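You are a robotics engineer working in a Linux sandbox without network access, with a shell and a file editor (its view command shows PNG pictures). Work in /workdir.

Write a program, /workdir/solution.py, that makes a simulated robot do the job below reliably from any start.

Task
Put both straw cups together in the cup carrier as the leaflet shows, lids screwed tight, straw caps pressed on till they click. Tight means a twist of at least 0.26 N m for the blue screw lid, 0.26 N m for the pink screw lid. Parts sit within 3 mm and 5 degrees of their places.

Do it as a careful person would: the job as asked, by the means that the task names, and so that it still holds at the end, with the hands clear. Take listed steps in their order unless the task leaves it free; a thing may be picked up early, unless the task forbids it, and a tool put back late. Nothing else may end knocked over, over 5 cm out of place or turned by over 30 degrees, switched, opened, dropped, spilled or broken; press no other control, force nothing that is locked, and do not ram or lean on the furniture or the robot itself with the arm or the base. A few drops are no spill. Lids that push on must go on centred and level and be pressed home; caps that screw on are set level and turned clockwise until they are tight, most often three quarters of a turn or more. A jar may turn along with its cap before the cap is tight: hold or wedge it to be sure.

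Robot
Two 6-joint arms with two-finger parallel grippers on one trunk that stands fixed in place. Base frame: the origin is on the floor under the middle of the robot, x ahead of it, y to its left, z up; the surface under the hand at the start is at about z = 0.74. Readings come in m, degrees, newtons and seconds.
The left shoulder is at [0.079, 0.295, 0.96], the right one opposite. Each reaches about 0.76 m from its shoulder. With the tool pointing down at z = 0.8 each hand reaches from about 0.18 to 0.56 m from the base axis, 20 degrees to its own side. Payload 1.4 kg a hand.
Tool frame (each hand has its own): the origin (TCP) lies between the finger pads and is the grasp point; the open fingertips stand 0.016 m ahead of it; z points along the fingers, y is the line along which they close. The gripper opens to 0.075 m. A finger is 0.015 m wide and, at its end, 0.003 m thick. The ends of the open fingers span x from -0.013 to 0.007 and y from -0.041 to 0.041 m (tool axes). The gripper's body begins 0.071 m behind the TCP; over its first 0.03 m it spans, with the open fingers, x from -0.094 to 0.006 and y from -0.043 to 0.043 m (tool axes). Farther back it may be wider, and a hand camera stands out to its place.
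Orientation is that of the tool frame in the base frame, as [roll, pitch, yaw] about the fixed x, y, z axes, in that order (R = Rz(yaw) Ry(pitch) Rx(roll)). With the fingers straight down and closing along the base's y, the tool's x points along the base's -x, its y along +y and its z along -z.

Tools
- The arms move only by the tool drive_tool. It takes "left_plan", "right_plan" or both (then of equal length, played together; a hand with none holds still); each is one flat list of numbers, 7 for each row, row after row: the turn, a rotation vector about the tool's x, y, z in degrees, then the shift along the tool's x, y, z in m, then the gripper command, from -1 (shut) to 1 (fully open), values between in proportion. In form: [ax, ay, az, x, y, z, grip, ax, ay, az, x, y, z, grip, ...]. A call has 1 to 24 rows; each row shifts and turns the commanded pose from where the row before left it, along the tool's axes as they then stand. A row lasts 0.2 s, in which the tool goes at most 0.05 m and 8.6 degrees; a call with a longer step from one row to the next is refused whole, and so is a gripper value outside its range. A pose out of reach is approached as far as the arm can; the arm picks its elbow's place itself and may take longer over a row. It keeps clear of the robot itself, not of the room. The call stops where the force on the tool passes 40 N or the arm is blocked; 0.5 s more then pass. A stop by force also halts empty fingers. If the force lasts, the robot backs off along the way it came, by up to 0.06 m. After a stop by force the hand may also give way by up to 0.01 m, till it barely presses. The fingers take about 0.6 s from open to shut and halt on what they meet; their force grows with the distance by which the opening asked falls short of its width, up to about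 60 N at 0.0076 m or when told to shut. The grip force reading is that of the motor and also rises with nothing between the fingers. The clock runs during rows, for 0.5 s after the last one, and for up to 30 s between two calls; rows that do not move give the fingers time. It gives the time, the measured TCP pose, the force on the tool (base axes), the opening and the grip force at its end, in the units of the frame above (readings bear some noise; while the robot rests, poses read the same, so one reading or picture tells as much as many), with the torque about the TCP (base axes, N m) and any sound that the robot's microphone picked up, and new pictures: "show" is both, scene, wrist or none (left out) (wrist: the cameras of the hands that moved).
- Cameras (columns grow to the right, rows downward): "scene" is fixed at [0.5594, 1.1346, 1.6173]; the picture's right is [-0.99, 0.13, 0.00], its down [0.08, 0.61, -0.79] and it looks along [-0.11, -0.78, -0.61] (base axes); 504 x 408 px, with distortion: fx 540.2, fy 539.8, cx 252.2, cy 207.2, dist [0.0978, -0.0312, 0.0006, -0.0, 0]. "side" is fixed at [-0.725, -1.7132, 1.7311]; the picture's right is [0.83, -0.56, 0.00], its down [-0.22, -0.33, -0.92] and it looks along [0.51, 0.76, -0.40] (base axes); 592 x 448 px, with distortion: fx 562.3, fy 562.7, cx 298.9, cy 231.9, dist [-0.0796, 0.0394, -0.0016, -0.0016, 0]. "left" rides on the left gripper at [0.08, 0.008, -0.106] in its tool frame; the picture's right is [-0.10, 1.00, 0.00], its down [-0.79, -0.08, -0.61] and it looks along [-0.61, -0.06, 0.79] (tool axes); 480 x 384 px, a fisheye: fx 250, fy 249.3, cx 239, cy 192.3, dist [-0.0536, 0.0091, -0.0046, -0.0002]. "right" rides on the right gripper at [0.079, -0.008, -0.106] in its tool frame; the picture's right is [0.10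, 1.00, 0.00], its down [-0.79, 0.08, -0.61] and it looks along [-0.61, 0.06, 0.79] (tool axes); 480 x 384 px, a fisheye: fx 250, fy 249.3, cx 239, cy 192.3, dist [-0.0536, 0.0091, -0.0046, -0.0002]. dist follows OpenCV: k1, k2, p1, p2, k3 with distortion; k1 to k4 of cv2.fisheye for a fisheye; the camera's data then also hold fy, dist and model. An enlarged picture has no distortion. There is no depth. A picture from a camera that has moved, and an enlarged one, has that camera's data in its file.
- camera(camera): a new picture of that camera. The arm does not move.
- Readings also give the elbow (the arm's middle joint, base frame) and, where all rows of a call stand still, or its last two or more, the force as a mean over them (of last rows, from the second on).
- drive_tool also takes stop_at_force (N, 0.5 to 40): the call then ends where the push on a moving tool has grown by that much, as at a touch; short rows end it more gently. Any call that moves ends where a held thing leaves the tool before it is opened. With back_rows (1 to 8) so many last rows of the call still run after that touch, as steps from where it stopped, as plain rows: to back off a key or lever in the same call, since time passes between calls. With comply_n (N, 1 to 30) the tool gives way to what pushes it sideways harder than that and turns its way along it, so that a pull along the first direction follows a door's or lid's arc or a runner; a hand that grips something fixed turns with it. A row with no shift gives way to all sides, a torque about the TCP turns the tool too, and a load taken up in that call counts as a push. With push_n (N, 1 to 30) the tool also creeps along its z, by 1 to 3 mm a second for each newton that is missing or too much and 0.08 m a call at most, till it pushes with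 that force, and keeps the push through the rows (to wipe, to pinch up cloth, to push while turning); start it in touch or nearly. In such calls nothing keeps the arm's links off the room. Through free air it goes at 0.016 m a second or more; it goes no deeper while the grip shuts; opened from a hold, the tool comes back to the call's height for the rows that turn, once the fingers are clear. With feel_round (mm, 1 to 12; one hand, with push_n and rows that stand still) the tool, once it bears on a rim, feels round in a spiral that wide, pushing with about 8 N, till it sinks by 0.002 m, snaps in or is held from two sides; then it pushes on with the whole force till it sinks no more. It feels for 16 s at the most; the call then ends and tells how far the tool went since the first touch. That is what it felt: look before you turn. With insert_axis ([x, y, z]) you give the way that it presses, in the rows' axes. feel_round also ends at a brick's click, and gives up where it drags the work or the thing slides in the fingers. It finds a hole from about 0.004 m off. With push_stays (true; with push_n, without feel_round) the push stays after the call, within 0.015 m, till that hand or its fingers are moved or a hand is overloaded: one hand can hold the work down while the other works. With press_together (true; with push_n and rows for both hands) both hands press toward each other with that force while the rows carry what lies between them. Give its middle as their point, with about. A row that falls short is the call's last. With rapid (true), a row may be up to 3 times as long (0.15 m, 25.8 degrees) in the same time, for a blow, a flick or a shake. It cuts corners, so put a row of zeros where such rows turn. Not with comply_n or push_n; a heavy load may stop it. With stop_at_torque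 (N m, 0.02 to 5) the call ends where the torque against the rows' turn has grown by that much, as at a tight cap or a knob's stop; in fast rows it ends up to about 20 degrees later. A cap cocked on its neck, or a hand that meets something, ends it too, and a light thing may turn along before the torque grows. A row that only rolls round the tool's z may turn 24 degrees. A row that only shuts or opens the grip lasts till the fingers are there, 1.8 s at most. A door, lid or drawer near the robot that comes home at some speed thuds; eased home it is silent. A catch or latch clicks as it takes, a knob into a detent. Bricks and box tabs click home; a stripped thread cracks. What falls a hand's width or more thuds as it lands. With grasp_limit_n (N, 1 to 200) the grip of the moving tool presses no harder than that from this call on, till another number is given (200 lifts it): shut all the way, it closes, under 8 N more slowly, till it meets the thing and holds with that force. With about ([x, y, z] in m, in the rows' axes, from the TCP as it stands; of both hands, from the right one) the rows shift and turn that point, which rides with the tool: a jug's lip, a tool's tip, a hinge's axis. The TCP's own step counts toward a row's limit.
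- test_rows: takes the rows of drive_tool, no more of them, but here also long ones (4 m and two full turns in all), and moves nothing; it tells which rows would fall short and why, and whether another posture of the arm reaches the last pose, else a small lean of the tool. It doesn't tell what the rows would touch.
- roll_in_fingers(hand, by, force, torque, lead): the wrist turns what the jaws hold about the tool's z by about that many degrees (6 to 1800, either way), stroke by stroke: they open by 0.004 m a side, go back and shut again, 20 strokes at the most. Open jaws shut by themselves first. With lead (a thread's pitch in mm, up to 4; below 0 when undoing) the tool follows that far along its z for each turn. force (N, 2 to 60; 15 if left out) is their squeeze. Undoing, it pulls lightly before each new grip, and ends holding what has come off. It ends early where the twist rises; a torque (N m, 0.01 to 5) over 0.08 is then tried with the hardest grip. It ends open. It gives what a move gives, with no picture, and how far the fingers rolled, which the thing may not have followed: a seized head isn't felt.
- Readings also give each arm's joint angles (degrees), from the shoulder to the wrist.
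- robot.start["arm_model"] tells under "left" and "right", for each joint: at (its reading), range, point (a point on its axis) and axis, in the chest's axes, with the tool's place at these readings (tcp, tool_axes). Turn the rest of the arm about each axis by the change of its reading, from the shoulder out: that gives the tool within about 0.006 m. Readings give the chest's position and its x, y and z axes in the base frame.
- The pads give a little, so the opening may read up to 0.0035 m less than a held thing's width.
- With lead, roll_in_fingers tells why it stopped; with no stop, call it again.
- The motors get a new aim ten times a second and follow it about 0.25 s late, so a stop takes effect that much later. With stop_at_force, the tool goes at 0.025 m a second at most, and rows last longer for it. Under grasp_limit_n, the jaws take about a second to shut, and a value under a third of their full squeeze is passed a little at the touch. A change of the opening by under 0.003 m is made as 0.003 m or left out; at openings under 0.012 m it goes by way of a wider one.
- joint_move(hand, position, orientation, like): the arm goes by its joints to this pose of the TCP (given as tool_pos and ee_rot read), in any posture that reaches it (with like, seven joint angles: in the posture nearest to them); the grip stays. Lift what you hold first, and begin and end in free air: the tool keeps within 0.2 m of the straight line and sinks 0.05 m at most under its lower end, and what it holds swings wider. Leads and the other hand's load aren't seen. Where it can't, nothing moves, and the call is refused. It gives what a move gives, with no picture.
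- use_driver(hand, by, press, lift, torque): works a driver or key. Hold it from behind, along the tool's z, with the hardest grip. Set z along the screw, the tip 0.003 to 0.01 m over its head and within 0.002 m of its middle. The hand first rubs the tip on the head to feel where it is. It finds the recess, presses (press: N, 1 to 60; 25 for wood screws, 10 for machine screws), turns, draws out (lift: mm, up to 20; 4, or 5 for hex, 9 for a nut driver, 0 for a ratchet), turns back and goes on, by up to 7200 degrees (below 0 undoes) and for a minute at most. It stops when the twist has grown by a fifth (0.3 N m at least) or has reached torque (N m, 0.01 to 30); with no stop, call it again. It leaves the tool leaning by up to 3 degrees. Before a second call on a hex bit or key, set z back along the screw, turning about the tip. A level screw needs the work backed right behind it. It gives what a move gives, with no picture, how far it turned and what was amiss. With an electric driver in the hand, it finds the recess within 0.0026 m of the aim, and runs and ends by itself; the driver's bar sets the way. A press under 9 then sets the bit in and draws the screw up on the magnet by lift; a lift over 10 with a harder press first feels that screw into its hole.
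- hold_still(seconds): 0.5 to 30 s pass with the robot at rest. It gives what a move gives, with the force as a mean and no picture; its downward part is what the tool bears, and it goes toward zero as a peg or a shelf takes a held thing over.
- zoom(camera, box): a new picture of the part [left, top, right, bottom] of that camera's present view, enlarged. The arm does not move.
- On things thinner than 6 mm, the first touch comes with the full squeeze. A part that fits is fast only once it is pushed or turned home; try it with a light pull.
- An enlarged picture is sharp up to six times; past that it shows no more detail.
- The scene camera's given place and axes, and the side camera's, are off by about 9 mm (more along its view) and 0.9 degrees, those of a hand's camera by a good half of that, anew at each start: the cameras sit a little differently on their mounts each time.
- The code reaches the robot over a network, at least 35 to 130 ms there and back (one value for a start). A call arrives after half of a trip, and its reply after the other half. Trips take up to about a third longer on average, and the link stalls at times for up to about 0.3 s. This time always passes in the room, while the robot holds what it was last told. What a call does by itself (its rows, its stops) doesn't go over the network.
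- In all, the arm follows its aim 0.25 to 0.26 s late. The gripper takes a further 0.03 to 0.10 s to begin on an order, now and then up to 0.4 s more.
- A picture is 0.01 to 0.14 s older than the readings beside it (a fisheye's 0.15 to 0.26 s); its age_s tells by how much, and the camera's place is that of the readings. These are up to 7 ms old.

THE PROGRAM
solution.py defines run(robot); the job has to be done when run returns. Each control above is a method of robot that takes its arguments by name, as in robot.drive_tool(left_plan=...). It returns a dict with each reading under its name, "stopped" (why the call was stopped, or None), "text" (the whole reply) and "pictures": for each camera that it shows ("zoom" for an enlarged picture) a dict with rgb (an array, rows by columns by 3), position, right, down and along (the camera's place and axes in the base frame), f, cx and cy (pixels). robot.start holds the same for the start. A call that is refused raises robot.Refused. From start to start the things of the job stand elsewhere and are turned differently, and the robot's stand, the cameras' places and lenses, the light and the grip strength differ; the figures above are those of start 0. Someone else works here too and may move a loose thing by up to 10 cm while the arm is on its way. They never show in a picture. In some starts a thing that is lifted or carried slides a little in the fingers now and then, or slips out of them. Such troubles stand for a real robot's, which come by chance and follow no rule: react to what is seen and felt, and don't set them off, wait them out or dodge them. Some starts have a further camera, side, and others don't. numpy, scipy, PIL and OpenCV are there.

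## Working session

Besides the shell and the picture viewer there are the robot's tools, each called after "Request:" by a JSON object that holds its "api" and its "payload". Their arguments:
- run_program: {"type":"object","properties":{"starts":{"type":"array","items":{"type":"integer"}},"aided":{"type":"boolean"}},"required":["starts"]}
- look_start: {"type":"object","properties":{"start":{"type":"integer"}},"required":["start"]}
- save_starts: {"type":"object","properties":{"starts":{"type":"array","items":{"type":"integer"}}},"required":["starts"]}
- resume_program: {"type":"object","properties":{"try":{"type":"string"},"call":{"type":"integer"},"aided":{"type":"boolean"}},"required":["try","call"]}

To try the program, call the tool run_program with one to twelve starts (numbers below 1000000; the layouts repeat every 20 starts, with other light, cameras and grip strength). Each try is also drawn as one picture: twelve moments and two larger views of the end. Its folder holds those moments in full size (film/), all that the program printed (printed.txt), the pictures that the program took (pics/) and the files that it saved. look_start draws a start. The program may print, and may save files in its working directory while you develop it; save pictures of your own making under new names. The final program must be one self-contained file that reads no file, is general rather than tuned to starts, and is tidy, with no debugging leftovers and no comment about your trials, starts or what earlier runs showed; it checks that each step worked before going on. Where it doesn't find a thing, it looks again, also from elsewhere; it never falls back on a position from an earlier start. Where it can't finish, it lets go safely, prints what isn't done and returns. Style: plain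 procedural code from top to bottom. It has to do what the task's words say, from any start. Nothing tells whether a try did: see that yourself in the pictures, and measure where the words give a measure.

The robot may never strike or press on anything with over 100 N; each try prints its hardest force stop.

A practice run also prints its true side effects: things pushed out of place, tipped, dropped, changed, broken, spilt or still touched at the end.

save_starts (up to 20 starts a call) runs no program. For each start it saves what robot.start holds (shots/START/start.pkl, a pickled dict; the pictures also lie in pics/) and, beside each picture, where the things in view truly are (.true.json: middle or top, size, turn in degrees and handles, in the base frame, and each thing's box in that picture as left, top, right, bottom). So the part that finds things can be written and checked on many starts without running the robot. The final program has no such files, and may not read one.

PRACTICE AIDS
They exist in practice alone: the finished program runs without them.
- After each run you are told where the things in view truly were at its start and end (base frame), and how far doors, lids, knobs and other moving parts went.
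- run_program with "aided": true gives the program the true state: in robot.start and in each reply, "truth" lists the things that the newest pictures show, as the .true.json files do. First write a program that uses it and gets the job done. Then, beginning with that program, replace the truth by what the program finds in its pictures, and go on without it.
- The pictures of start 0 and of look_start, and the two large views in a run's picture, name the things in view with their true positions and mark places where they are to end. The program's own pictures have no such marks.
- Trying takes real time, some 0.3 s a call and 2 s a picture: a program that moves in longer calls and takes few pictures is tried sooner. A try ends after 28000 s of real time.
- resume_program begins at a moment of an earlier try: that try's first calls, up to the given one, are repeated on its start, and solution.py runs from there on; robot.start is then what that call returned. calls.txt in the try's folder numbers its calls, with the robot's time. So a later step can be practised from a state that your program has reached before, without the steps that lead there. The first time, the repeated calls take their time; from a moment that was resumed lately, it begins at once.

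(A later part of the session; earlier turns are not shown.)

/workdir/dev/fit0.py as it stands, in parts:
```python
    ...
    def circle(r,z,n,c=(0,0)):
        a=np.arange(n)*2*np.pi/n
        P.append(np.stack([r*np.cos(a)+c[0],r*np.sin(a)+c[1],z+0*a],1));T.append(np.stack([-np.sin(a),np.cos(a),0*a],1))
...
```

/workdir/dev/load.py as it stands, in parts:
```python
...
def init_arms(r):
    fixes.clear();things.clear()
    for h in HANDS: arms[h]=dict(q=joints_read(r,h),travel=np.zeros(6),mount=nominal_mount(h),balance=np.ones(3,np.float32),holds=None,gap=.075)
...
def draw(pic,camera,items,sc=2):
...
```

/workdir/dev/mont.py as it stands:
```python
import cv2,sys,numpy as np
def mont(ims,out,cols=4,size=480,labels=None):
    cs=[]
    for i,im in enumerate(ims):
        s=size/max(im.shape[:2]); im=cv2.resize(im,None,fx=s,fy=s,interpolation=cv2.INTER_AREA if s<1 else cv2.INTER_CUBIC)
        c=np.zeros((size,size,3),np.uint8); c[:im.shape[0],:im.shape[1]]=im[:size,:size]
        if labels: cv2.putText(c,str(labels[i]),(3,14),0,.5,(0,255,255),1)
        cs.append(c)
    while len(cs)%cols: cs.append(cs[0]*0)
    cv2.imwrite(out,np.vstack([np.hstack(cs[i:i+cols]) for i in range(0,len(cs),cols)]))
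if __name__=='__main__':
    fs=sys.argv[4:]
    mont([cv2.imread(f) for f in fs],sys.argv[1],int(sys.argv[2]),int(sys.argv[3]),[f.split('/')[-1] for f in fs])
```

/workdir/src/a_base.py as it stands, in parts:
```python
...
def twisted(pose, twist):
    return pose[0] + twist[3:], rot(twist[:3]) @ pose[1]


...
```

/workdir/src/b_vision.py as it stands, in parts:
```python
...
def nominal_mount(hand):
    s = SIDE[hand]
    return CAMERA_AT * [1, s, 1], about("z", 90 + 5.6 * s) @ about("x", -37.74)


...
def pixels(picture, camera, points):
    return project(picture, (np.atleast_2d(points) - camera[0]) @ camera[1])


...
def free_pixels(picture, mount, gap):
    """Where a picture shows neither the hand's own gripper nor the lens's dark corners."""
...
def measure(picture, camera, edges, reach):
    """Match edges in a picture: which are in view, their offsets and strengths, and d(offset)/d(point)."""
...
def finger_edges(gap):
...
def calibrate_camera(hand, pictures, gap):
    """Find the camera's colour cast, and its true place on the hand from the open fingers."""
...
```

```bash
cd /workdir && cat src/b_vision.py && cat dev/load.py && cat dev/t8.py && nproc && free -g
```

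```text
# ---------------------------------------------------------------- shapes (mm)
# Round parts: the outer profile as (radius, height), from the bottom up, and rings marked on
# them as (radius, height, face, which side is the brighter or coloured one).

PROFILE = {
    "bumper": [(28.5, 0), (29.4, 1), (29.4, 32)],
    "cup": [(24, 0), (26, 2), (26, 82), (24, 82), (24, 94)],
    "basket": [(18.8, 0), (18.8, 69), (23.2, 69), (23.2, 79)],
    "lid": [(28.8, 0), (28.8, 23), (27.3, 24.5), (8, 24.5), (8, 30)],
    "straw": [(4, 0), (4, 112), (7, 112), (7, 115), (4, 115), (4, 129.2), (3.3, 130)],
    "cap": [(9, 0), (9, 19.5), (6, 24)],
}
RINGS = {
    "bumper": [(26.6, 32, "top", 1)],
    "cup": [(20.6, 94, "top", 1)],
    "basket": [(17, 79, "top", 1)],
    "lid": [(5, 30, "top", 1)],
    "straw": [],
    "cap": [(4.5, 0, "bottom", 1)],
}
STRIPES = (47, 50.5, 54, 57.5, 61, 64.5)
CARRIER = (100, 49, 16.6)
POCKET = (52, 3, 30.5)
LABEL = (24, -44.7, -32)
STAND = (60, 30, 40)
LEAFLET = (210, 300, 30)
LEAFLET_DISC = (64, 137.5, 52, 21)
CHANNEL = {"blue": 0, "pink": 1, "white": 2, "wood": 3}

# A finger, as (x, y beyond half the opening, z) in the tool frame.
FINGER_EDGE = [(6.4, 7.7, -14.3), (5.0, 3.3, 14.9), (3.9, 1.0, 15.9), (-6.0, 0.9, 15.2), (-30.0, 2.0, -20.0)]
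FINGER_BASE = [(4, 4, -56), (6, 42, -66), (6, 7, -70), (-60, 5, -62), (-60, 42, -66)]
CAMERA_AT = np.array([0.0795, 0.0078, -0.1055])

edge_cache = {}


def ring(radius, height, middle=(0, 0)):
    """Points on a level circle, and the radial directions there."""
    turn = np.linspace(0, 2 * np.pi, int(max(28, 2.2 * radius)), endpoint=False)
    radial = np.c_[np.cos(turn), np.sin(turn), 0 * turn]
    return radius * radial + [*middle, height], radial


def samples(points, along, inward, channel, face, other=None, fine=False):
    """Edge samples. With two faces they count where the outline runs, else where the face shows."""
    columns = [points, along, inward, face, face if other is None else other]
    flags = [channel, other is not None, fine]
    return np.hstack([np.broadcast_to(c, points.shape) for c in columns] + [np.tile(flags, (len(points), 1))])


def rectangle(x0, x1, y0, y1, height, channel, spacing, sign=1):
    corners = np.array([(x0, y0, height), (x1, y0, height), (x1, y1, height), (x0, y1, height)], float)
    sides = []
    for a, b in zip(corners, np.roll(corners, -1, 0)):
        count = int(max(3, np.linalg.norm(b - a) / spacing))
        points = a + np.outer((np.arange(count) + 0.5) / count, b - a)
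        sides.append(samples(points, unit(b - a), sign * np.cross(UP, unit(b - a)), channel, UP))
    return sides


def fixed_edges(kind, colour):
    """The edges of a thing that stay in place whichever way it is seen."""
    channel, light, edges = CHANNEL[colour], CHANNEL["white"], []
    if kind == "carrier":
        x, y, top = CARRIER
        edges += rectangle(-x, x, -y, y, top, light, 5)
        for name, middle in zip(COLOURS, (-POCKET[0], POCKET[0])):
            points, radial = ring(POCKET[2], top, (middle, POCKET[1]))
            edges.append(samples(points, np.cross(UP, radial), radial, light, UP, fine=True))
            edges += rectangle(middle - LABEL[0], middle + LABEL[0], *LABEL[1:], top, CHANNEL[name], 3)
    elif kind == "stand":
        x, y, top = STAND
        for side in rectangle(-x, x, -y, y, top, channel, 4):
            edges.append(samples(side[:, :3], side[:, 3:6], side[:, 6:9] - UP, channel, UP, -side[:, 6:9]))
    elif kind == "leaflet":
        for name, middle in zip(COLOURS, LEAFLET_DISC):
            points, radial = ring(LEAFLET_DISC[3], 0, (middle, LEAFLET_DISC[2]))
            edges.append(samples(points, np.cross(UP, radial), -radial, CHANNEL[name], UP))
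            edges += rectangle(middle - 17, middle + 17, 18.5, 27.5, 0, CHANNEL[name], 4)
        edges += rectangle(30, 171.5, 15.5, 84.5, 0, light, 5, sign=-1)
    else:
        corners = np.array([(0, 0)] + PROFILE[kind] + [(0, PROFILE[kind][-1][1])], float)
        runs = unit(np.diff(corners, axis=0))
        for (radius, height), before, after in zip(corners[1:-1], runs[:-1], runs[1:]):
            if before[0] * after[1] - before[1] * after[0] > 0:
                points, radial = ring(radius, height)
                a, b = (run[1] * radial - run[0] * UP for run in (before, after))
                edges.append(samples(points, np.cross(UP, radial), -a - b, channel, a, b))
        for radius, height, face, sign in RINGS[kind]:
            points, radial = ring(radius, height)
            edges.append(samples(points, np.cross(UP, radial), sign * radial, light, UP if face == "top" else -UP))
        for i, height in enumerate(STRIPES if kind == "cup" else ()):
            points, radial = ring(PROFILE["cup"][1][0], height)
            edges.append(samples(points, np.cross(UP, radial), UP if i % 2 else -UP, channel, radial, fine=True)[::2])
    return np.vstack(edges)


def edges_of(thing, eye):
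    """A thing's edges as seen from a point: places, directions, inward vectors, channels, fineness."""
    kind, (p, R) = thing["kind"], thing["pose"]
    key = kind, thing["colour"]
    if key not in edge_cache:
        edge_cache[key] = fixed_edges(*key)
    edges, eye = edge_cache[key], 1000 * R.T @ (eye - p)
    view = unit(eye - edges[:, :3])
    a, b = (view * edges[:, 9:12]).sum(1), (view * edges[:, 12:15]).sum(1)
    edges = [edges[np.where(edges[:, 16] > 0, a * b < 0, a > 0.2)]]
    profile = PROFILE.get(kind, [])
    for (radius, low), (radius_above, high) in zip(profile, profile[1:]):
        if radius == radius_above and np.hypot(*eye[:2]) > 1.3 * radius:
            count = int(max(3, min(high - low, 60) / 2.5))
            heights = low + (high - low) * (np.arange(count) + 0.5) / count
            for sign in (-1, 1):
                turn = np.arctan2(eye[1], eye[0]) + sign * np.arccos(radius / np.hypot(*eye[:2]))
                radial = np.array([np.cos(turn), np.sin(turn), 0])
                edges.append(samples(radius * radial + np.outer(heights, UP), UP, -radial,
                                     CHANNEL[thing["colour"]], radial))
    edges = np.vstack(edges)
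    return (p + edges[:, :3] @ R.T / 1000, edges[:, 3:6] @ R.T, edges[:, 6:9] @ R.T,
            edges[:, 15].astype(int), edges[:, 17] > 0)


def solids(kind):
    """A thing as cylinders (radius, low, high) or as one box (low corner, high corner)."""
    if kind in PROFILE:
        profile = PROFILE[kind]
        return [((r0 + r1) / 2000, z0 / 1000, z1 / 1000)
                for (r0, z0), (r1, z1) in zip(profile, profile[1:]) if z1 > z0]
    if kind == "leaflet":
        return [(np.array([-LEAFLET[0], 0, -6]) / 1000, np.array([LEAFLET[0], LEAFLET[1], 0]) / 1000)]
    size = np.array(CARRIER if kind == "carrier" else STAND) / 1000
    return [(size * [-1, -1, 0], size)]


def hidden(points, eye, among):
    """Which points have one of these things between them and the eye."""
    covered, skin = np.zeros(len(points), bool), 0.0005
    for thing in among:
        p, R = thing["pose"]
        start, ray = (points - p) @ R, (eye - points) @ R + 1e-9
        for solid in solids(thing["kind"]):
            if len(solid) == 2:
                a, b = (solid[0] + skin - start) / ray, (solid[1] - skin - start) / ray
                enter, leave = np.minimum(a, b).max(1), np.maximum(a, b).min(1)
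            else:
                radius, low, high = solid
                a, b = (low + skin / 2 - start[:, 2]) / ray[:, 2], (high - skin / 2 - start[:, 2]) / ray[:, 2]
                run = (ray[:, :2] ** 2).sum(1)
                middle = -(start[:, :2] * ray[:, :2]).sum(1) / run
                half = middle ** 2 - ((start[:, :2] ** 2).sum(1) - (radius - skin) ** 2) / run
                half = np.sqrt(np.maximum(half, 0))
                enter = np.maximum(np.minimum(a, b), middle - half)
                leave = np.minimum(np.maximum(a, b), middle + half)
            covered |= np.minimum(leave, 1) > np.maximum(enter, 0) + 1e-6
    return covered


# ---------------------------------------------------------------- pictures

def nominal_mount(hand):
    s = SIDE[hand]
    return CAMERA_AT * [1, s, 1], about("z", 90 + 5.6 * s) @ about("x", -37.74)


def project(picture, points):
    """Pixels of points given in the camera's frame."""
    x, y, z = points.T
    if picture.get("model") == "fisheye":
        off = np.hypot(x, y) + 1e-12
        turn = np.minimum(np.arctan2(off, z), 1.6)
        scale = turn * np.polyval([*picture["dist"][::-1], 1], turn ** 2) / off
    else:
        scale = 1 / np.maximum(z, 1e-3)
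    return np.c_[picture["f"] * x * scale + picture["cx"], picture.get("fy", picture["f"]) * y * scale + picture["cy"]]


def pixels(picture, camera, points):
    return project(picture, (np.atleast_2d(points) - camera[0]) @ camera[1])


def on_level(picture, camera, pixel, height):
    """Where the ray through a pixel of a fisheye picture meets a level plane."""
    x, y = (pixel[0] - picture["cx"]) / picture["f"], (pixel[1] - picture["cy"]) / picture["fy"]
    turn = off = np.hypot(x, y) + 1e-9
    for _ in range(8):
        turn = off / np.polyval([*picture["dist"][::-1], 1], turn ** 2)
    ray = camera[1] @ [np.sin(turn) * x / off, np.sin(turn) * y / off, np.cos(turn)]
    return camera[0] + ray * (height - camera[0][2]) / min(ray[2], -1e-3)


def finger_points(outline, gap, side):
    return (np.array(outline) + [0, 500 * gap, 0]) * [1, side, 1] / 1000


def free_pixels(picture, mount, gap):
    """Where a picture shows neither the hand's own gripper nor the lens's dark corners."""
    height, width = picture["rgb"].shape[:2]
    free = np.full((height, width), 255, np.uint8)
    if picture.get("model") == "fisheye":
        v, u = np.mgrid[:height, :width]
        free[np.hypot(u - picture["cx"], v - picture["cy"]) > 236] = 0
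    body = np.array([(x, y, z) for x in (0.008, -0.09) for y in (-0.05, 0, 0.05) for z in (-0.068, -0.13)])
    parts = [body]
    for side in (-1, 1):
        edge, base = finger_points(FINGER_EDGE, gap, side), finger_points(FINGER_BASE, gap, side)
        parts += [edge, np.vstack([edge[[0, 3, 4]], base])]
    for part in parts:
        part = (part[:, None] + np.linspace(0, 1, 5)[:, None, None, None] * (part - part[:, None])).reshape(-1, 3)
        hull = cv2.convexHull(np.clip(pixels(picture, mount, part), -8000, 8000).astype(np.int32))
        cv2.fillConvexPoly(free, hull, 0)
    margin = 2 * int(1.5 + picture["f"] / 200) + 1
    return cv2.erode(free, np.ones((margin, margin), np.uint8), borderValue=0) > 0


def prepare(picture, hand, gap):
    """A picture with even colours and a mask of the pixels that show the room."""
    arm = arms[hand]
    image = cv2.GaussianBlur(picture["rgb"].astype(np.float32), (0, 0), 0.7 if picture["f"] < 400 else 1.1)
    return dict(picture, image=image * arm["balance"], free=free_pixels(picture, arm["mount"], gap))


def tones(rgb):
    """How blue, how pink, how bright and how wood-coloured pixels are; a part's edge steps by about 1."""
    r, g, b = np.moveaxis(rgb, -1, 0)
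    total = r + g + b + 30
    return np.stack([np.clip((b - r) / total / 0.25, 0, 1),
                     np.clip((r - g + np.minimum(b - g, 0)) / total / 0.09, 0, 1),
                     np.log(r + g + 20) / 0.22,
                     np.clip((g - b) / total / 0.08, 0, 1)], -1)


def find_edges(picture, at, inward, channel, reach):
    """Along each line across an expected edge, the offset of the best step of the right kind."""
    offsets = np.arange(-np.ceil(reach) - 3, np.ceil(reach) + 3.1, 0.5)
    line = (at[:, None] + inward[:, None] * offsets[:, None]).astype(np.float32)
    rgb = cv2.remap(picture["image"], line[..., 0], line[..., 1], cv2.INTER_LINEAR, borderMode=cv2.BORDER_REPLICATE)
    free = cv2.remap(picture["free"].view(np.uint8), line[..., 0], line[..., 1], cv2.INTER_NEAREST)[:, 4:-4] > 0
    row = np.arange(len(at))
    tone = tones(rgb)[row, :, channel]
    step = np.clip(tone[:, 8:] - tone[:, :-8], 0, 1.5)
    slope = ((rgb[:, 5:-3] - rgb[:, 3:-5]) * unit(rgb[:, 8:] - rgb[:, :-8])).sum(2)
    offsets, peak = offsets[4:-4], np.zeros(step.shape, bool)
    peak[:, 1:-1] = (slope[:, 1:-1] >= slope[:, :-2]) & (slope[:, 1:-1] > np.maximum(slope[:, 2:], 1.5))
    score = peak * free * (step > 0.3) * step * np.exp(-0.5 * (offsets / reach) ** 2)
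    best = np.clip(score.argmax(1), 1, len(offsets) - 2)
    before, top, after = (slope[row, best + k] for k in (-1, 0, 1))
    offset = offsets[best] + 0.25 * np.clip((before - after) / np.minimum(before - 2 * top + after, -1e-6), -1, 1)
    return offset, np.minimum(step[row, best], 1) * (score[row, best] > 0)


def measure(picture, camera, edges, reach):
    """Match edges in a picture: which are in view, their offsets and strengths, and d(offset)/d(point)."""
    points, along, inward, channel = edges
    at = pixels(picture, camera, points)
    height, width = picture["free"].shape
    u, v = np.round(at).astype(int).T
    seen = picture["free"][np.clip(v, 0, height - 1), np.clip(u, 0, width - 1)]
    seen &= (points - camera[0]) @ camera[1][:, 2] > 0.02
    if not seen.any():
        return seen, np.zeros(0), np.zeros(0), np.zeros((0, 3))
    at = at[seen]
    slopes = np.stack([pixels(picture, camera, points[seen] + d) - at for d in 1e-5 * np.eye(3)], 2) / 1e-5
    tangent = unit(np.einsum("nij,nj->ni", slopes, along[seen]))
    normal = np.c_[tangent[:, 1], -tangent[:, 0]]
    normal *= np.where(np.einsum("ni,nij,nj->n", normal, slopes, inward[seen]) < 0, -1, 1)[:, None]
    offset, strength = find_edges(picture, at, normal, channel[seen], reach)
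    return seen, offset, strength, np.einsum("ni,nij->nj", normal, slopes)


def narrowing(widest):
    return [reach for reach in (22, 16, 12, 9, 7, 5, 4, 3, 2.5) if reach <= widest] + [2, 2]


def fit(pictures, tool, doubt, mount, items, widest, blockers=()):
    """Fit the tool's pose and the things' poses to the pictures taken from one place.

    doubt is the covariance of the tool's twist. Each item is a thing with a covariance of its
    own under "doubt"; a "held" one moves with the tool. The items' poses are changed in place
    and they get "shown" (edge samples in view) and "support" (the share of them that fit).
    Returns the tool's pose and the information that the pictures gave about its twist.
    """
    size = 6 + 6 * len(items)
    prior = np.zeros((size, size))
    for i, block in enumerate([doubt] + [item["doubt"] for item in items]):
        prior[6 * i:6 * i + 6, 6 * i:6 * i + 6] = np.linalg.inv(block + 1e-12 * np.eye(6))
    total = np.zeros(size)
    for reach in narrowing(widest):
        camera = compose(tool, mount)
        parts = [edges_of(item, camera[0]) for item in items]
        owner = np.concatenate([np.full(len(part[0]), i) for i, part in enumerate(parts)])
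        *edges, fine = (np.concatenate(column) for column in zip(*parts))
        use = ~hidden(edges[0], camera[0], [*items, *blockers]) & (~fine | (reach <= 3))
        edges, owner = [column[use] for column in edges], owner[use]
        pivots = np.array([item["pose"][0] + item["pose"][1][:, 2] * item.get("pivot", 0) for item in items])
        riding = np.array([item.get("held", False) for item in items])
        found = []
        for picture in pictures:
            zoom = max(1, picture["f"] / 250) ** (0.9 if reach > 3 else 0.6)
            seen, offset, strength, slope = measure(picture, camera, edges, reach * zoom)
            found.append((edges[0][seen], owner[seen], offset / zoom, strength, slope / zoom))
        points, owner, offset, strength, slope = (np.concatenate(column) for column in zip(*found))
        J = np.zeros((len(points), size))
        J[:, :6] = -np.c_[np.cross(points - tool[0], slope), slope] * ~riding[owner, None]
        J[np.arange(len(points))[:, None], 6 + 6 * owner[:, None] + np.arange(6)] = np.c_[
            np.cross(points - pivots[owner], slope), slope]
        shown = np.bincount(owner, minlength=len(items))
        noise = (0.2 + 0.04 * reach) ** 2 + (0.0001 * np.linalg.norm(slope, axis=1)) ** 2
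        weight = strength / noise / np.maximum(1, shown[owner] / 30)
        step = np.zeros(size)
        for width in (1, 0.6, 0.4, 0.3, 0.3):
            robust = weight / (1 + ((offset - J @ step) / (width * reach)) ** 2) ** 2
            information = J.T @ (J * robust[:, None])
            step = np.linalg.solve(information + prior, J.T @ (robust * offset) - prior @ total)
        total += step
        before, tool = tool, twisted(tool, step[:6])
        fits = (strength > 0) & (abs(offset - J @ step) < 1.0)
        for i, item in enumerate(items):
            turn, shift = rot(step[6 * i + 6:6 * i + 9]), step[6 * i + 9:6 * i + 12]
            item["pose"] = pivots[i] + shift + turn @ (item["pose"][0] - pivots[i]), turn @ item["pose"][1]
            if riding[i]:
                item["pose"] = compose(tool, compose(inverse(before), item["pose"]))
            item["shown"], item["support"] = shown[i], fits[owner == i].sum() / max(1, shown[i])
    after = np.linalg.inv(information + prior)
    for i, item in enumerate(items):
        item["doubt_after"] = after[6 * i + 6:6 * i + 12, 6 * i + 6:6 * i + 12]
    return tool, np.linalg.inv(after[:6, :6]) - prior[:6, :6]


def finger_edges(gap):
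    rows = []
    for side in (-1, 1):
        corners = finger_points(FINGER_EDGE, gap, side)
        inside = corners[[0, 1, 3, 4]].mean(0)
        for a, b, count in zip(corners, corners[1:], (24, 6, 10, 24)):
            points = a + np.outer((np.arange(count) + 0.5) / count, b - a)
            rows.append(np.c_[points, np.tile(unit(b - a), (count, 1)), points - inside])
    rows = np.vstack(rows)
    return rows[:, :3], rows[:, 3:6], rows[:, 6:], np.full(len(rows), CHANNEL["white"])


def calibrate_camera(hand, pictures, gap):
    """Find the camera's colour cast, and its true place on the hand from the open fingers."""
    mount = nominal_mount(hand)
    free = free_pixels(pictures[0], mount, gap)
    free[170:] = False
    grey = np.median(np.concatenate([picture["rgb"][free] for picture in pictures]), axis=0)
    arms[hand]["balance"] = (grey.mean() / grey).astype(np.float32)
    brightest = np.max([picture["rgb"] for picture in pictures], axis=0).astype(np.float32)
    image = cv2.GaussianBlur(np.minimum(brightest, 0.8 * grey.mean()), (0, 0), 0.7)
    picture = dict(pictures[0], image=image, free=np.ones(free.shape, bool))
    for reach in narrowing(16):
        _, offset, strength, slope = measure(picture, mount, finger_edges(gap), reach)
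        step = np.zeros(3)
        for width in (1, 0.6, 0.4, 0.3):
            weight = strength / (1 + ((offset + slope @ step) / (width * reach)) ** 2)
            step = np.linalg.solve(slope.T @ (slope * weight[:, None]) + 1e4 * np.eye(3), -slope.T @ (weight * offset))
        mount = shifted(mount, step)
    arms[hand]["mount"] = mount
    return np.mean((strength > 0) & (abs(offset) < 1))


import sys,glob,pickle,json,time
sys.path.insert(0,'/workdir/dev')
for _f in sorted(glob.glob('/workdir/src/*.py')): exec(compile(open(_f).read(),_f,'exec'))
from mont import mont
np.set_printoptions(precision=3,suppress=True,linewidth=170)
def init_arms(r):
    fixes.clear();things.clear()
    for h in HANDS: arms[h]=dict(q=joints_read(r,h),travel=np.zeros(6),mount=nominal_mount(h),balance=np.ones(3,np.float32),holds=None,gap=.075)
def truth_of(start):
    seen={}
    for f in glob.glob(f'/workdir/shots/{start%20}/pics/*.true.json'):
        for t in json.load(open(f))['things']: seen[(t['name'],tuple(t['centre']))]=t
    return from_truth([seen[k] for k in sorted(seen)])
def from_truth(truth):
    out={}
    for t in truth:
        n=t['name']; kind=n.split()[-1]; c=np.array(t['centre'])
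        col=n.split()[0] if n[:4] in COLOURS else 'wood' if kind=='stand' else 'white'
        R=about('z',t['yaw']); p=np.array([c[0],c[1],t['foot_top_z'][0]])
        if kind=='cap' and t['tilt']>45: R=R@about('y',-90); p=c-R[:,2]*.012
        if kind=='leaflet': p=p+R@[0,-.0965,0]; R=R@about('x',60)
        name=f'{col} {kind}' if col in COLOURS else kind
        if kind=='basket': name='basket 2' if 'basket 1' in out else 'basket 1'
        out[name]=dict(kind=kind,colour=col,pose=(p,R))
    return out
def draw(pic,camera,items,sc=2):
    im=cv2.resize(pic['rgb'][:,:,::-1],None,fx=sc,fy=sc,interpolation=cv2.INTER_CUBIC)
    if 'free' in pic:
        cs,_=cv2.findContours(cv2.resize(pic['free'].view(np.uint8),None,fx=sc,fy=sc,interpolation=0),cv2.RETR_LIST,cv2.CHAIN_APPROX_NONE); cv2.drawContours(im,cs,-1,(0,0,255),1)
    for o in items:
        W=edges_of(o,camera[0])[0]; ok=~hidden(W,camera[0],items)&((W-camera[0])@camera[1][:,2]>.02)
        for u in pixels(pic,camera,W[ok]):
            if abs(u).max()<5000: cv2.circle(im,tuple(np.round(((u+.5)*sc-.5)*16).astype(int)),14,(0,255,255) if o.get('held') else (0,255,0),-1,cv2.LINE_AA,4)
    return im
exec(open('/workdir/dev/load.py').read())
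S=[pickle.load(open(f'shots/{i}/start.pkl','rb')) for i in range(20)]
init_arms(S[0])
for h in HANDS:
    print(abs(nominal_mount(h)[1]-tool_at(h,arms[h]['q'])[1].T@np.array([S[0]['pictures'][h][k] for k in('right','down','along')]).T).max(), joints_for(h,tool_at(h,arms[h]['q']))-arms[h]['q'])
ims=[];off=[]
for s in S:
    for h in HANDS:
        pic=s['pictures'][h]; sup=calibrate_camera(h,[pic],.075); d=(arms[h]['mount'][0]-nominal_mount(h)[0])*1000; off.append(np.r_[d,sup])
        pp=prepare(pic,h,.075); im=draw(pp,arms[h]['mount'],[],3)
        for u in pixels(pic,arms[h]['mount'],finger_edges(.075)[0]): cv2.circle(im,tuple(np.round((u+.5)*3-.5).astype(int)),1,(0,255,0),-1)
        ims.append(im[300:,150:1300])
off=np.array(off);print(off);print(off[::2].mean(0),off[1::2].mean(0),off.std(0))
mont(ims[:4],'v/z.png',2,900)
2
               total        used        free      shared  buff/cache   available
Mem:               3           0           3           0           0           3
Swap:              0           0           0
```

View /workdir/start0/pics/000_scene.png

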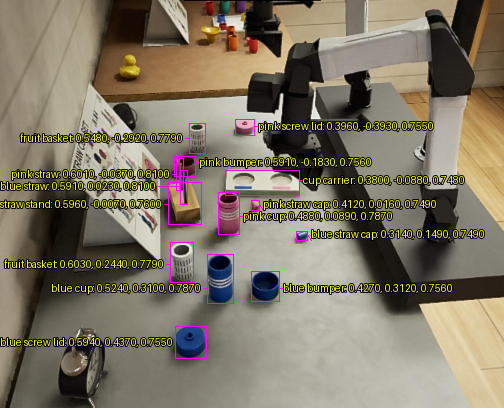

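View /workdir/v/layouts.png

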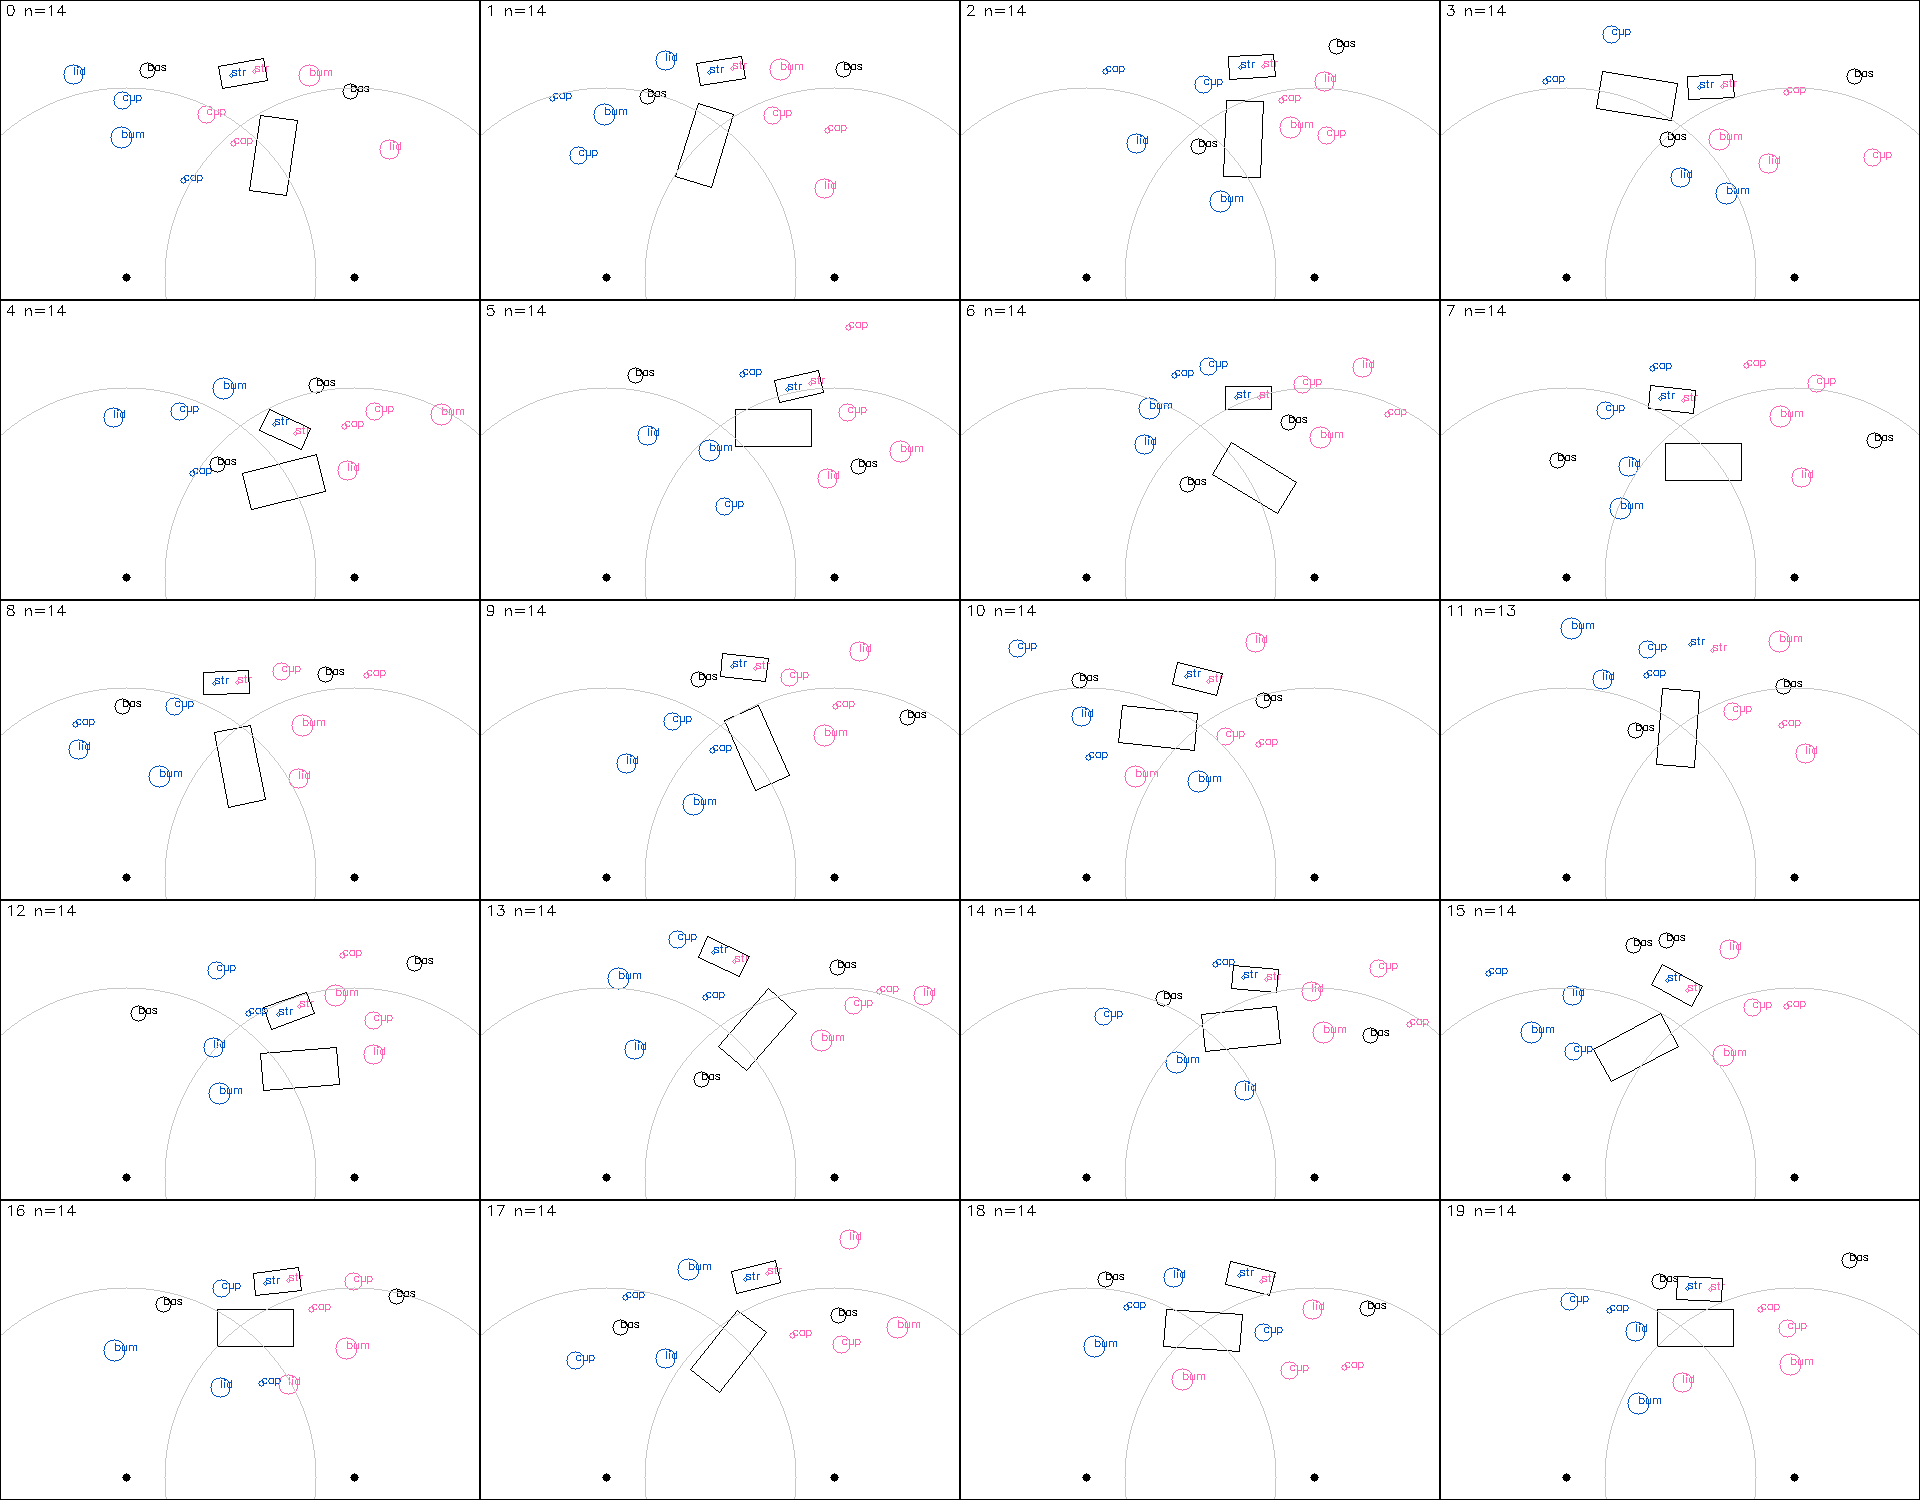

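```bash
cd /workdir && cat dev/e2.py dev/cam.py dev/kin.py && ls runs/004_start5 runs/004_start5/pics | head -60 && head -c 3000 all.txt
```

```text
def run(robot):
    r=robot.start
    cmd={h:pose(r,h) for h in SIDE}
    log=[]
    last={}
    def go(h,p1,R1,g=1,**kw):
        t=time.time()
        p,R=cmd[h]; p1=np.array(p1)
        rows=rows_to(p,R,p1,R1,g)+[[0]*6+[g]]
        r=robot.drive_tool(**{h+'_plan':flat(rows)},show='wrist',**kw)
        cmd[h]=p1,R1
        pm,Rm=pose(r,h)
        print('t',r['time_s'],'cmd',p1,'err',(pm-p1)*1000,np.degrees(Ro.from_matrix(Rm@R1.T).as_rotvec()),r['stopped'],'%.1f'%(time.time()-t))
        log.append(r); last[h]=r['pictures'][h]
        return r
    def zoom(h,P,rad,name):
        pic=last[h]; uv=proj(pic,P)[0]; s=250*rad/np.linalg.norm(P-pic['position'])
        box=[max(0,uv[0]-s),max(0,uv[1]-s),min(480,uv[0]+s),min(384,uv[1]+s)]
        try:
            z=robot.zoom(camera=h,box=[int(b) for b in box]); z['name']=name; z['box']=box; log.append(z); print(name,box,z['text'])
        except robot.Refused as e: print(name,e)
    h='right'
    go(h,[.33,-.33,.92],tool(0,0))
    zoom(h,[.32,-.282,.755],.055,'lid'); zoom(h,[.351,-.365,.779],.065,'basket'); zoom(h,[.392,-.474,.756],.055,'bumper')
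    go(h,[.41,-.36,.90],tool(0,0))
    zoom(h,[.351,-.365,.779],.06,'basket'); zoom(h,[.32,-.282,.755],.055,'lid')
    go(h,[.42,-.46,.86],tool(-20,0))
    zoom(h,[.392,-.474,.756],.055,'bumper');zoom(h,[.494,-.336,.787],.075,'cup')
    go(h,[.46,-.40,.92],tool(-20,10))
    go(h,[.53,-.34,.90],tool(0,25))
    zoom(h,[.494,-.336,.787],.075,'cup'); zoom(h,[.569,-.237,.85],.04,'straw')
    go(h,[.56,-.335,.90],tool(0,25))
    zoom(h,[.494,-.336,.787],.07,'cup'); zoom(h,[.569,-.237,.85],.04,'straw');zoom(h,[.569,-.237,.81],.09,'straw')
    go(h,[.50,-.25,.94],tool(15,25))
    go(h,[.50,-.18,.87],tool(15,20))
    zoom(h,[.452,-.19,.75],.06,'pocket');zoom(h,[.452,-.14,.75],.13,'carrier');zoom(h,[.555,-.178,.81],.08,'straw');zoom(h,[.594,-.058,.749],.03,'cap')
    go(h,[.47,-.10,.90],tool(25,20))
    go(h,[.56,-.07,.83],tool(25,35))
    zoom(h,[.594,-.058,.749],.03,'cap');zoom(h,[.555,-.178,.86],.035,'straw')
    go(h,[.42,-.15,.9],tool(20,0))
    for g in (1,0,-1):
        go(h,*cmd[h],g=g)
        go(h,*cmd[h],g=g)
        z=robot.zoom(camera=h,box=[140,120,340,320]); z['name']='fingers';log.append(z)
    r=robot.camera(camera='scene');log.append(r)
    p=pose(log[-3],h)[0]
    for c in ('scene','side'):
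        uv=proj(robot.start['pictures'][c],p+[0,0,.06])[0]
        z=robot.zoom(camera=c,box=[int(x) for x in [uv[0]-75,uv[1]-65,uv[0]+75,uv[1]+55]]);z['name']='hand';log.append(z)
    pickle.dump(log,open('log.pkl','wb'))
import cv2
def axes(pic): return np.array([pic['right'],pic['down'],pic['along']]).T
def proj_c(pic,P):
    P=np.atleast_2d(P); f=pic['f']; fy=pic.get('fy',f); m=pic.get('model')
    if m=='fisheye':
        r=np.hypot(P[:,0],P[:,1])+1e-12; t=np.arctan2(r,P[:,2]); k=pic['dist']; t2=t*t
        s=t*(1+t2*(k[0]+t2*(k[1]+t2*(k[2]+t2*k[3]))))/r; x,y=P[:,0]*s,P[:,1]*s
    else:
        x,y=P[:,0]/P[:,2],P[:,1]/P[:,2]
        if m=='radial':
            k=pic['dist']; r2=x*x+y*y; s=1+r2*(k[0]+r2*(k[1]+r2*k[4]))
            x,y=x*s+2*k[2]*x*y+k[3]*(r2+2*x*x),y*s+k[2]*(r2+2*y*y)+2*k[3]*x*y
    return np.stack([f*x+pic['cx'],fy*y+pic['cy']],1)
def proj(pic,P): return proj_c(pic,(np.atleast_2d(P)-pic['position'])@axes(pic))
import numpy as np, time, pickle
from scipy.spatial.transform import Rotation as Ro
np.set_printoptions(precision=4,suppress=True,linewidth=170)
def rot(v): return Ro.from_rotvec(v).as_matrix()
def Rz(a): return rot([0,0,np.radians(a)])
def Ry(a): return rot([0,np.radians(a),0])
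def Rx(a): return rot([np.radians(a),0,0])
DOWN=np.diag([-1.,1,-1])
SIDE={'left':1,'right':-1}
def tool(yaw,tilt,lean=0): return Rz(yaw)@Ry(-tilt)@Rx(lean)@DOWN
def fk(hand,q):
    s=SIDE[hand]
    R=Rz(-s*q[0]); p=np.array([.06,.3*s,.96])+R@[.02,0,0]
    R=R@Ry(q[1]); p=p+R@[0,0,.264]
    R=R@Ry(q[3]-90); p=p+R@[.245,0,.06]
    R=R@Ry(q[4]-90); p=p+R@[0,0,-.074]
    R=R@Rx(s*(q[5]-90))@Rz(s*q[6]); p=p+R@[-.044,0,-.1663]
    return p,R@DOWN
def ik(hand,p,R):
    s=SIDE[hand]; G=R@DOWN
    w=p-G@[-.044,0,-.1663]-[.06,.3*s,.96]
    a=np.degrees(np.arctan2(w[1],w[0])); M=Rz(-a)@G
    pit,b,c=Ro.from_matrix(M).as_euler('YXZ',degrees=True)
    r=np.hypot(w[0],w[1])-.02+.074*np.sin(np.radians(pit)); z=w[2]+.074*np.cos(np.radians(pit))
    d=np.hypot(r,z); L1,L2=.264,np.hypot(.245,.06)
    if d>L1+L2: return None
    bend=np.degrees(np.arccos((d*d-L1*L1-L2*L2)/(2*L1*L2)))
    q2=np.degrees(np.arctan2(r,z)-np.arccos((d*d+L1*L1-L2*L2)/(2*L1*d)))
    q3=bend+13.76
    return np.array([-s*a,q2,0,q3,pit-q2-q3+180,90+s*b,s*c])
def pose(r,hand): return np.array(r[hand+'_tool_pos']),Ro.from_euler('xyz',r[hand+'_ee_rot'],degrees=True).as_matrix()
def rows_to(p0,R0,p1,R1,grip,step=.04,turn=8):
    rv=Ro.from_matrix(R0.T@R1).as_rotvec()
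    n=int(max(1,np.ceil(np.linalg.norm(p1-p0)/step),np.ceil(np.degrees(np.linalg.norm(rv))/turn)))
    out=[]
    for i in range(n):
        R=R0@rot(rv*i/n)
        out.append([*np.degrees(rv/n),*(R.T@(p1-p0)/n),grip])
    return out
def flat(rows): return [float(x) for r in rows for x in r]
runs/004_start5:
calls.txt
film
film.png
log.pkl
pics
printed.txt
solution.py

runs/004_start5/pics:
000_left.json
000_left.png
000_right.json
000_right.png
000_scene.json
000_scene.png
000_side.json
000_side.png
001_right.json
001_right.png
002_zoom.json
002_zoom.png
003_zoom.json
003_zoom.png
004_zoom.json
004_zoom.png
005_right.json
005_right.png
006_zoom.json
006_zoom.png
007_zoom.json
007_zoom.png
008_right.json
008_right.png
010_zoom.json
010_zoom.png
011_zoom.json
011_zoom.png
012_right.json
012_right.png
013_right.json
013_right.png
014_zoom.json
014_zoom.png
015_zoom.json
015_zoom.png
016_right.json
016_right.png
017_zoom.json
017_zoom.png
018_zoom.json
018_zoom.png
020_zoom.json
020_zoom.png
021_right.json
021_right.png
022_right.json
022_right.png
023_zoom.json
023_zoom.png
== 0 ['scene', 'right', 'left', 'side'] [0.3234, 0.2204, 0.9775] [0.2918, -0.4177, 1.0005] [0.0001, 0.0, 0.96] [0.5594 1.1346 1.6173] (408, 504, 3)
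   blue bumper [0.427, 0.312, 0.756] [0.059, 0.059, 0.032] 15.0 0 [0.74, 0.772] {}
   blue cup [0.524, 0.31, 0.787] [0.052, 0.052, 0.094] -95.0 0 [0.74, 0.834] {}
   blue screw lid [0.594, 0.437, 0.755] [0.057, 0.057, 0.03] -153.0 0 [0.74, 0.77] {}
   blue straw [0.591, 0.023, 0.81] [0.014, 0.014, 0.13] 10.0 0 [0.745, 0.875] {}
   blue straw cap [0.314, 0.149, 0.749] [0.018, 0.018, 0.024] 17.0 89 [0.74, 0.758] {}
   cup carrier [0.38, -0.088, 0.748] [0.2, 0.098, 0.017] 172.0 0 [0.74, 0.757] {}
   fruit basket [0.548, -0.292, 0.779] [0.046, 0.046, 0.079] -79.0 0 [0.74, 0.819] {}
   fruit basket [0.603, 0.244, 0.779] [0.046, 0.046, 0.079] -90.0 0 [0.74, 0.819] {}
   pink bumper [0.591, -0.183, 0.756] [0.059, 0.059, 0.032] -31.0 0 [0.74, 0.772] {}
   pink cup [0.488, 0.089, 0.787] [0.052, 0.052, 0.094] -71.0 0 [0.74, 0.834] {}
   pink screw lid [0.396, -0.393, 0.755] [0.057, 0.057, 0.03] -80.0 0 [0.74, 0.77] {}
   pink straw [0.601, -0.037, 0.81] [0.014, 0.014, 0.13] 10.0 0 [0.745, 0.875] {}
   pink straw cap [0.412, 0.016, 0.749] [0.018, 0.018, 0.024] -76.0 89 [0.74, 0.758] {}
   straw stand [0.596, -0.007, 0.76] [0.12, 0.06, 0.04] -80.0 0 [0.74, 0.78] {}
== 1 ['scene', 'right', 'left', 'side'] [0.3005, 0.151, 1.001] [0.3012, -0.1387, 0.9603] [-0.0001, -0.0001, 0.96] [ 0.7932 -0.6166  1.3911] (408, 504, 3)
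   blue bumper [0.489, 0.303, 0.756] [0.059, 0.059, 0.032] 67.0 0 [0.74, 0.772] {}
   blue cup [0.38, 0.373, 0.787] [0.052, 0.052, 0.094] 87.0 0 [0.74, 0.834] {}
   blue screw lid [0.631, 0.143, 0.755] [0.057, 0.057, 0.03] -156.0 0 [0.74, 0.77] {}
   blue straw [0.599, 0.028, 0.81] [0.014, 0.014, 0.13] 9.0 0 [0.745, 0.875] {}
   blue straw cap [0.531, 0.44, 0.749] [0.018, 0.018, 0.024] 55.0 89 [0.74, 0.758] {}
   cup carrier [0.406, 0.04, 0.748] [0.2, 0.098, 0.017] -17.0 0 [0.74, 0.757] {}
   fruit basket [0.535, 0.192, 0.779] [0.046, 0.046, 0.079] 84.0 0 [0.74, 0.819] {}
   fruit basket [0.606, -0.324, 0.779] [0.046, 0.046, 0.079] 139.0 0 [0.74, 0.819] {}
   pink bumper [0.607, -0.158, 0.756] [0.059, 0.059, 0.032] -136.0 0 [0.74, 0.772] {}
   pink cup [0.486, -0.137, 0.787] [0.052, 0.052, 0.094] 23.0 0 [0.74, 0.834] {}
   pink screw lid [0.294, -0.274, 0.755] [0.057, 0.057, 0.03] -70.0 0 [0.74, 0.77] {}
   pink straw [0.608, -0.032, 0.81] [0.014, 0.014, 0.13] 9.0 0 [0.745, 0.875] {}
   pink straw cap [0.446, -0.283, 0.749] [0.018, 0.018, 0.024] 45.0 89 [0.74, 0.758] {}
   straw stand [0.603, -0.002, 0.76] [0.12, 0.06, 0.04] -81.0 0 [0.74, 0.78] {}
== 2 ['scene', 'right', 'left', 'side'] [0.2745, 0.0232, 0.9598] [0.2184, -0.5025, 1.0105] [-0.0002, 0.0, 0.9598] [0.263  0.6485 1.3506] (408, 504, 3)
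   blue bumper [0.259, -0.053, 0.756] [0.059, 0.059, 0.032] 142.0 0 [0.74, 0.772] {}
   blue cup [0.567, -0.008, 0.787] [0.052, 0.052, 0.094] -79.0 0 [0.74, 0.834] {}
   blue screw lid [0.412, 0.166, 0.755] [
```

```bash
cd /workdir && cat > dev/t9.py <<'EOF'
exec(open('/workdir/dev/load.py').read())
S=[pickle.load(open(f'shots/{i}/start.pkl','rb')) for i in range(20)]
init_arms(S[0])
data=[]
for s in S:
    for h in HANDS:
        pic=s['pictures'][h]; sup=calibrate_camera(h,[pic],.075)
        if sup<.55: continue
        free=free_pixels(pic,nominal_mount(h),.075); free[170:]=False
        grey=np.median(pic['rgb'][free],axis=0)
        image=cv2.GaussianBlur(np.minimum(pic['rgb'].astype(np.float32),0.8*grey.mean()),(0,0),.7)
        data.append(dict(h=h,pic=dict(pic,image=image,free=np.ones(free.shape,bool)),m=arms[h]['mount'],tot=np.r_[0,0,0,arms[h]['mount'][0]-nominal_mount(h)[0]]))
print(len(data))
V=np.array(FINGER_EDGE,float); V0=V.copy()
counts=(24,6,10,24)
W=[]
for k,c in enumerate(counts):
    for i in range(c):
        w=np.zeros(5); t=(i+.5)/c; w[k]=1-t; w[k+1]=t; W.append(w)
W=np.array(W); W=np.vstack([W,W]); sides=np.repeat([-1,1],64)
n=len(data)
for it,reach in enumerate((4,3,3,2,2,2,2,2)):
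    FINGER_EDGE[:]=[tuple(v) for v in V]
    E=finger_edges(.075)
    H=np.zeros((15+6*n,15+6*n)); g=np.zeros(15+6*n); sup=[]
    for i,d in enumerate(data):
        seen,off,st,sl=measure(d['pic'],d['m'],E,reach)
        J=np.zeros((seen.sum(),15+6*n))
        s3=sl*np.c_[np.ones(len(sl)),sides[seen],np.ones(len(sl))]/1000
        J[:,:15]=(W[seen][:,:,None]*s3[:,None,:]).reshape(-1,15)
        J[:,15+6*i:21+6*i]=-np.c_[np.cross(E[0][seen]-d['m'][0],sl),sl]
        w=st/(1+(off/(.35*reach))**2)**2/.3**2/3
        H+=J.T@(J*w[:,None]); g+=J.T@(w*off)
        P=np.diag(1/np.r_[np.radians([.4]*3),.004,.004,.004]**2)
        H[15+6*i:21+6*i,15+6*i:21+6*i]+=P; g[15+6*i:21+6*i]-=P@d['tot']
        sup.append(np.mean((st>0)&(abs(off)<.6)))
    H[:15,:15]+=np.eye(15)/4; g[:15]-=(V-V0).ravel()/4
    x=np.linalg.solve(H,g); V+=x[:15].reshape(5,3)
    for i,d in enumerate(data):
        d['tot']+=x[15+6*i:21+6*i]; d['m']=twisted(d['m'],x[15+6*i:21+6*i])
    print(np.mean(sup))
print(V)
T=np.array([d['tot'] for d in data]); T[:,:3]=np.degrees(T[:,:3]); T[:,3:]*=1000
print(T.mean(0),T.std(0))
ims=[]
for d in data[:4]:
    im=draw(dict(rgb=d['pic']['rgb']),d['m'],[],4)
    for u in pixels(d['pic'],d['m'],finger_edges(.075)[0]): cv2.circle(im,tuple(np.round((u+.5)*4-.5).astype(int)),1,(0,255,0),-1)
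    ims.append(im[500:,300:1700])
mont(ims,'v/z.png',2,950)
EOF
python3 dev/t9.py
```

```text
38
0.5709292763157895
0.903577302631579
0.930921052631579
0.93359375
0.9325657894736842
0.9315378289473685
0.9305098684210527
0.9305098684210527
[[  7.326   7.297 -14.387]
 [  7.637   1.848  13.613]
 [  5.836   0.17   15.405]
 [ -5.486  -0.035  14.572]
 [-33.116   0.901 -17.331]]
[-0.165 -0.01  -0.006 -0.305 -0.746 -0.018] [0.324 0.232 0.248 3.583 2.456 4.271]
```

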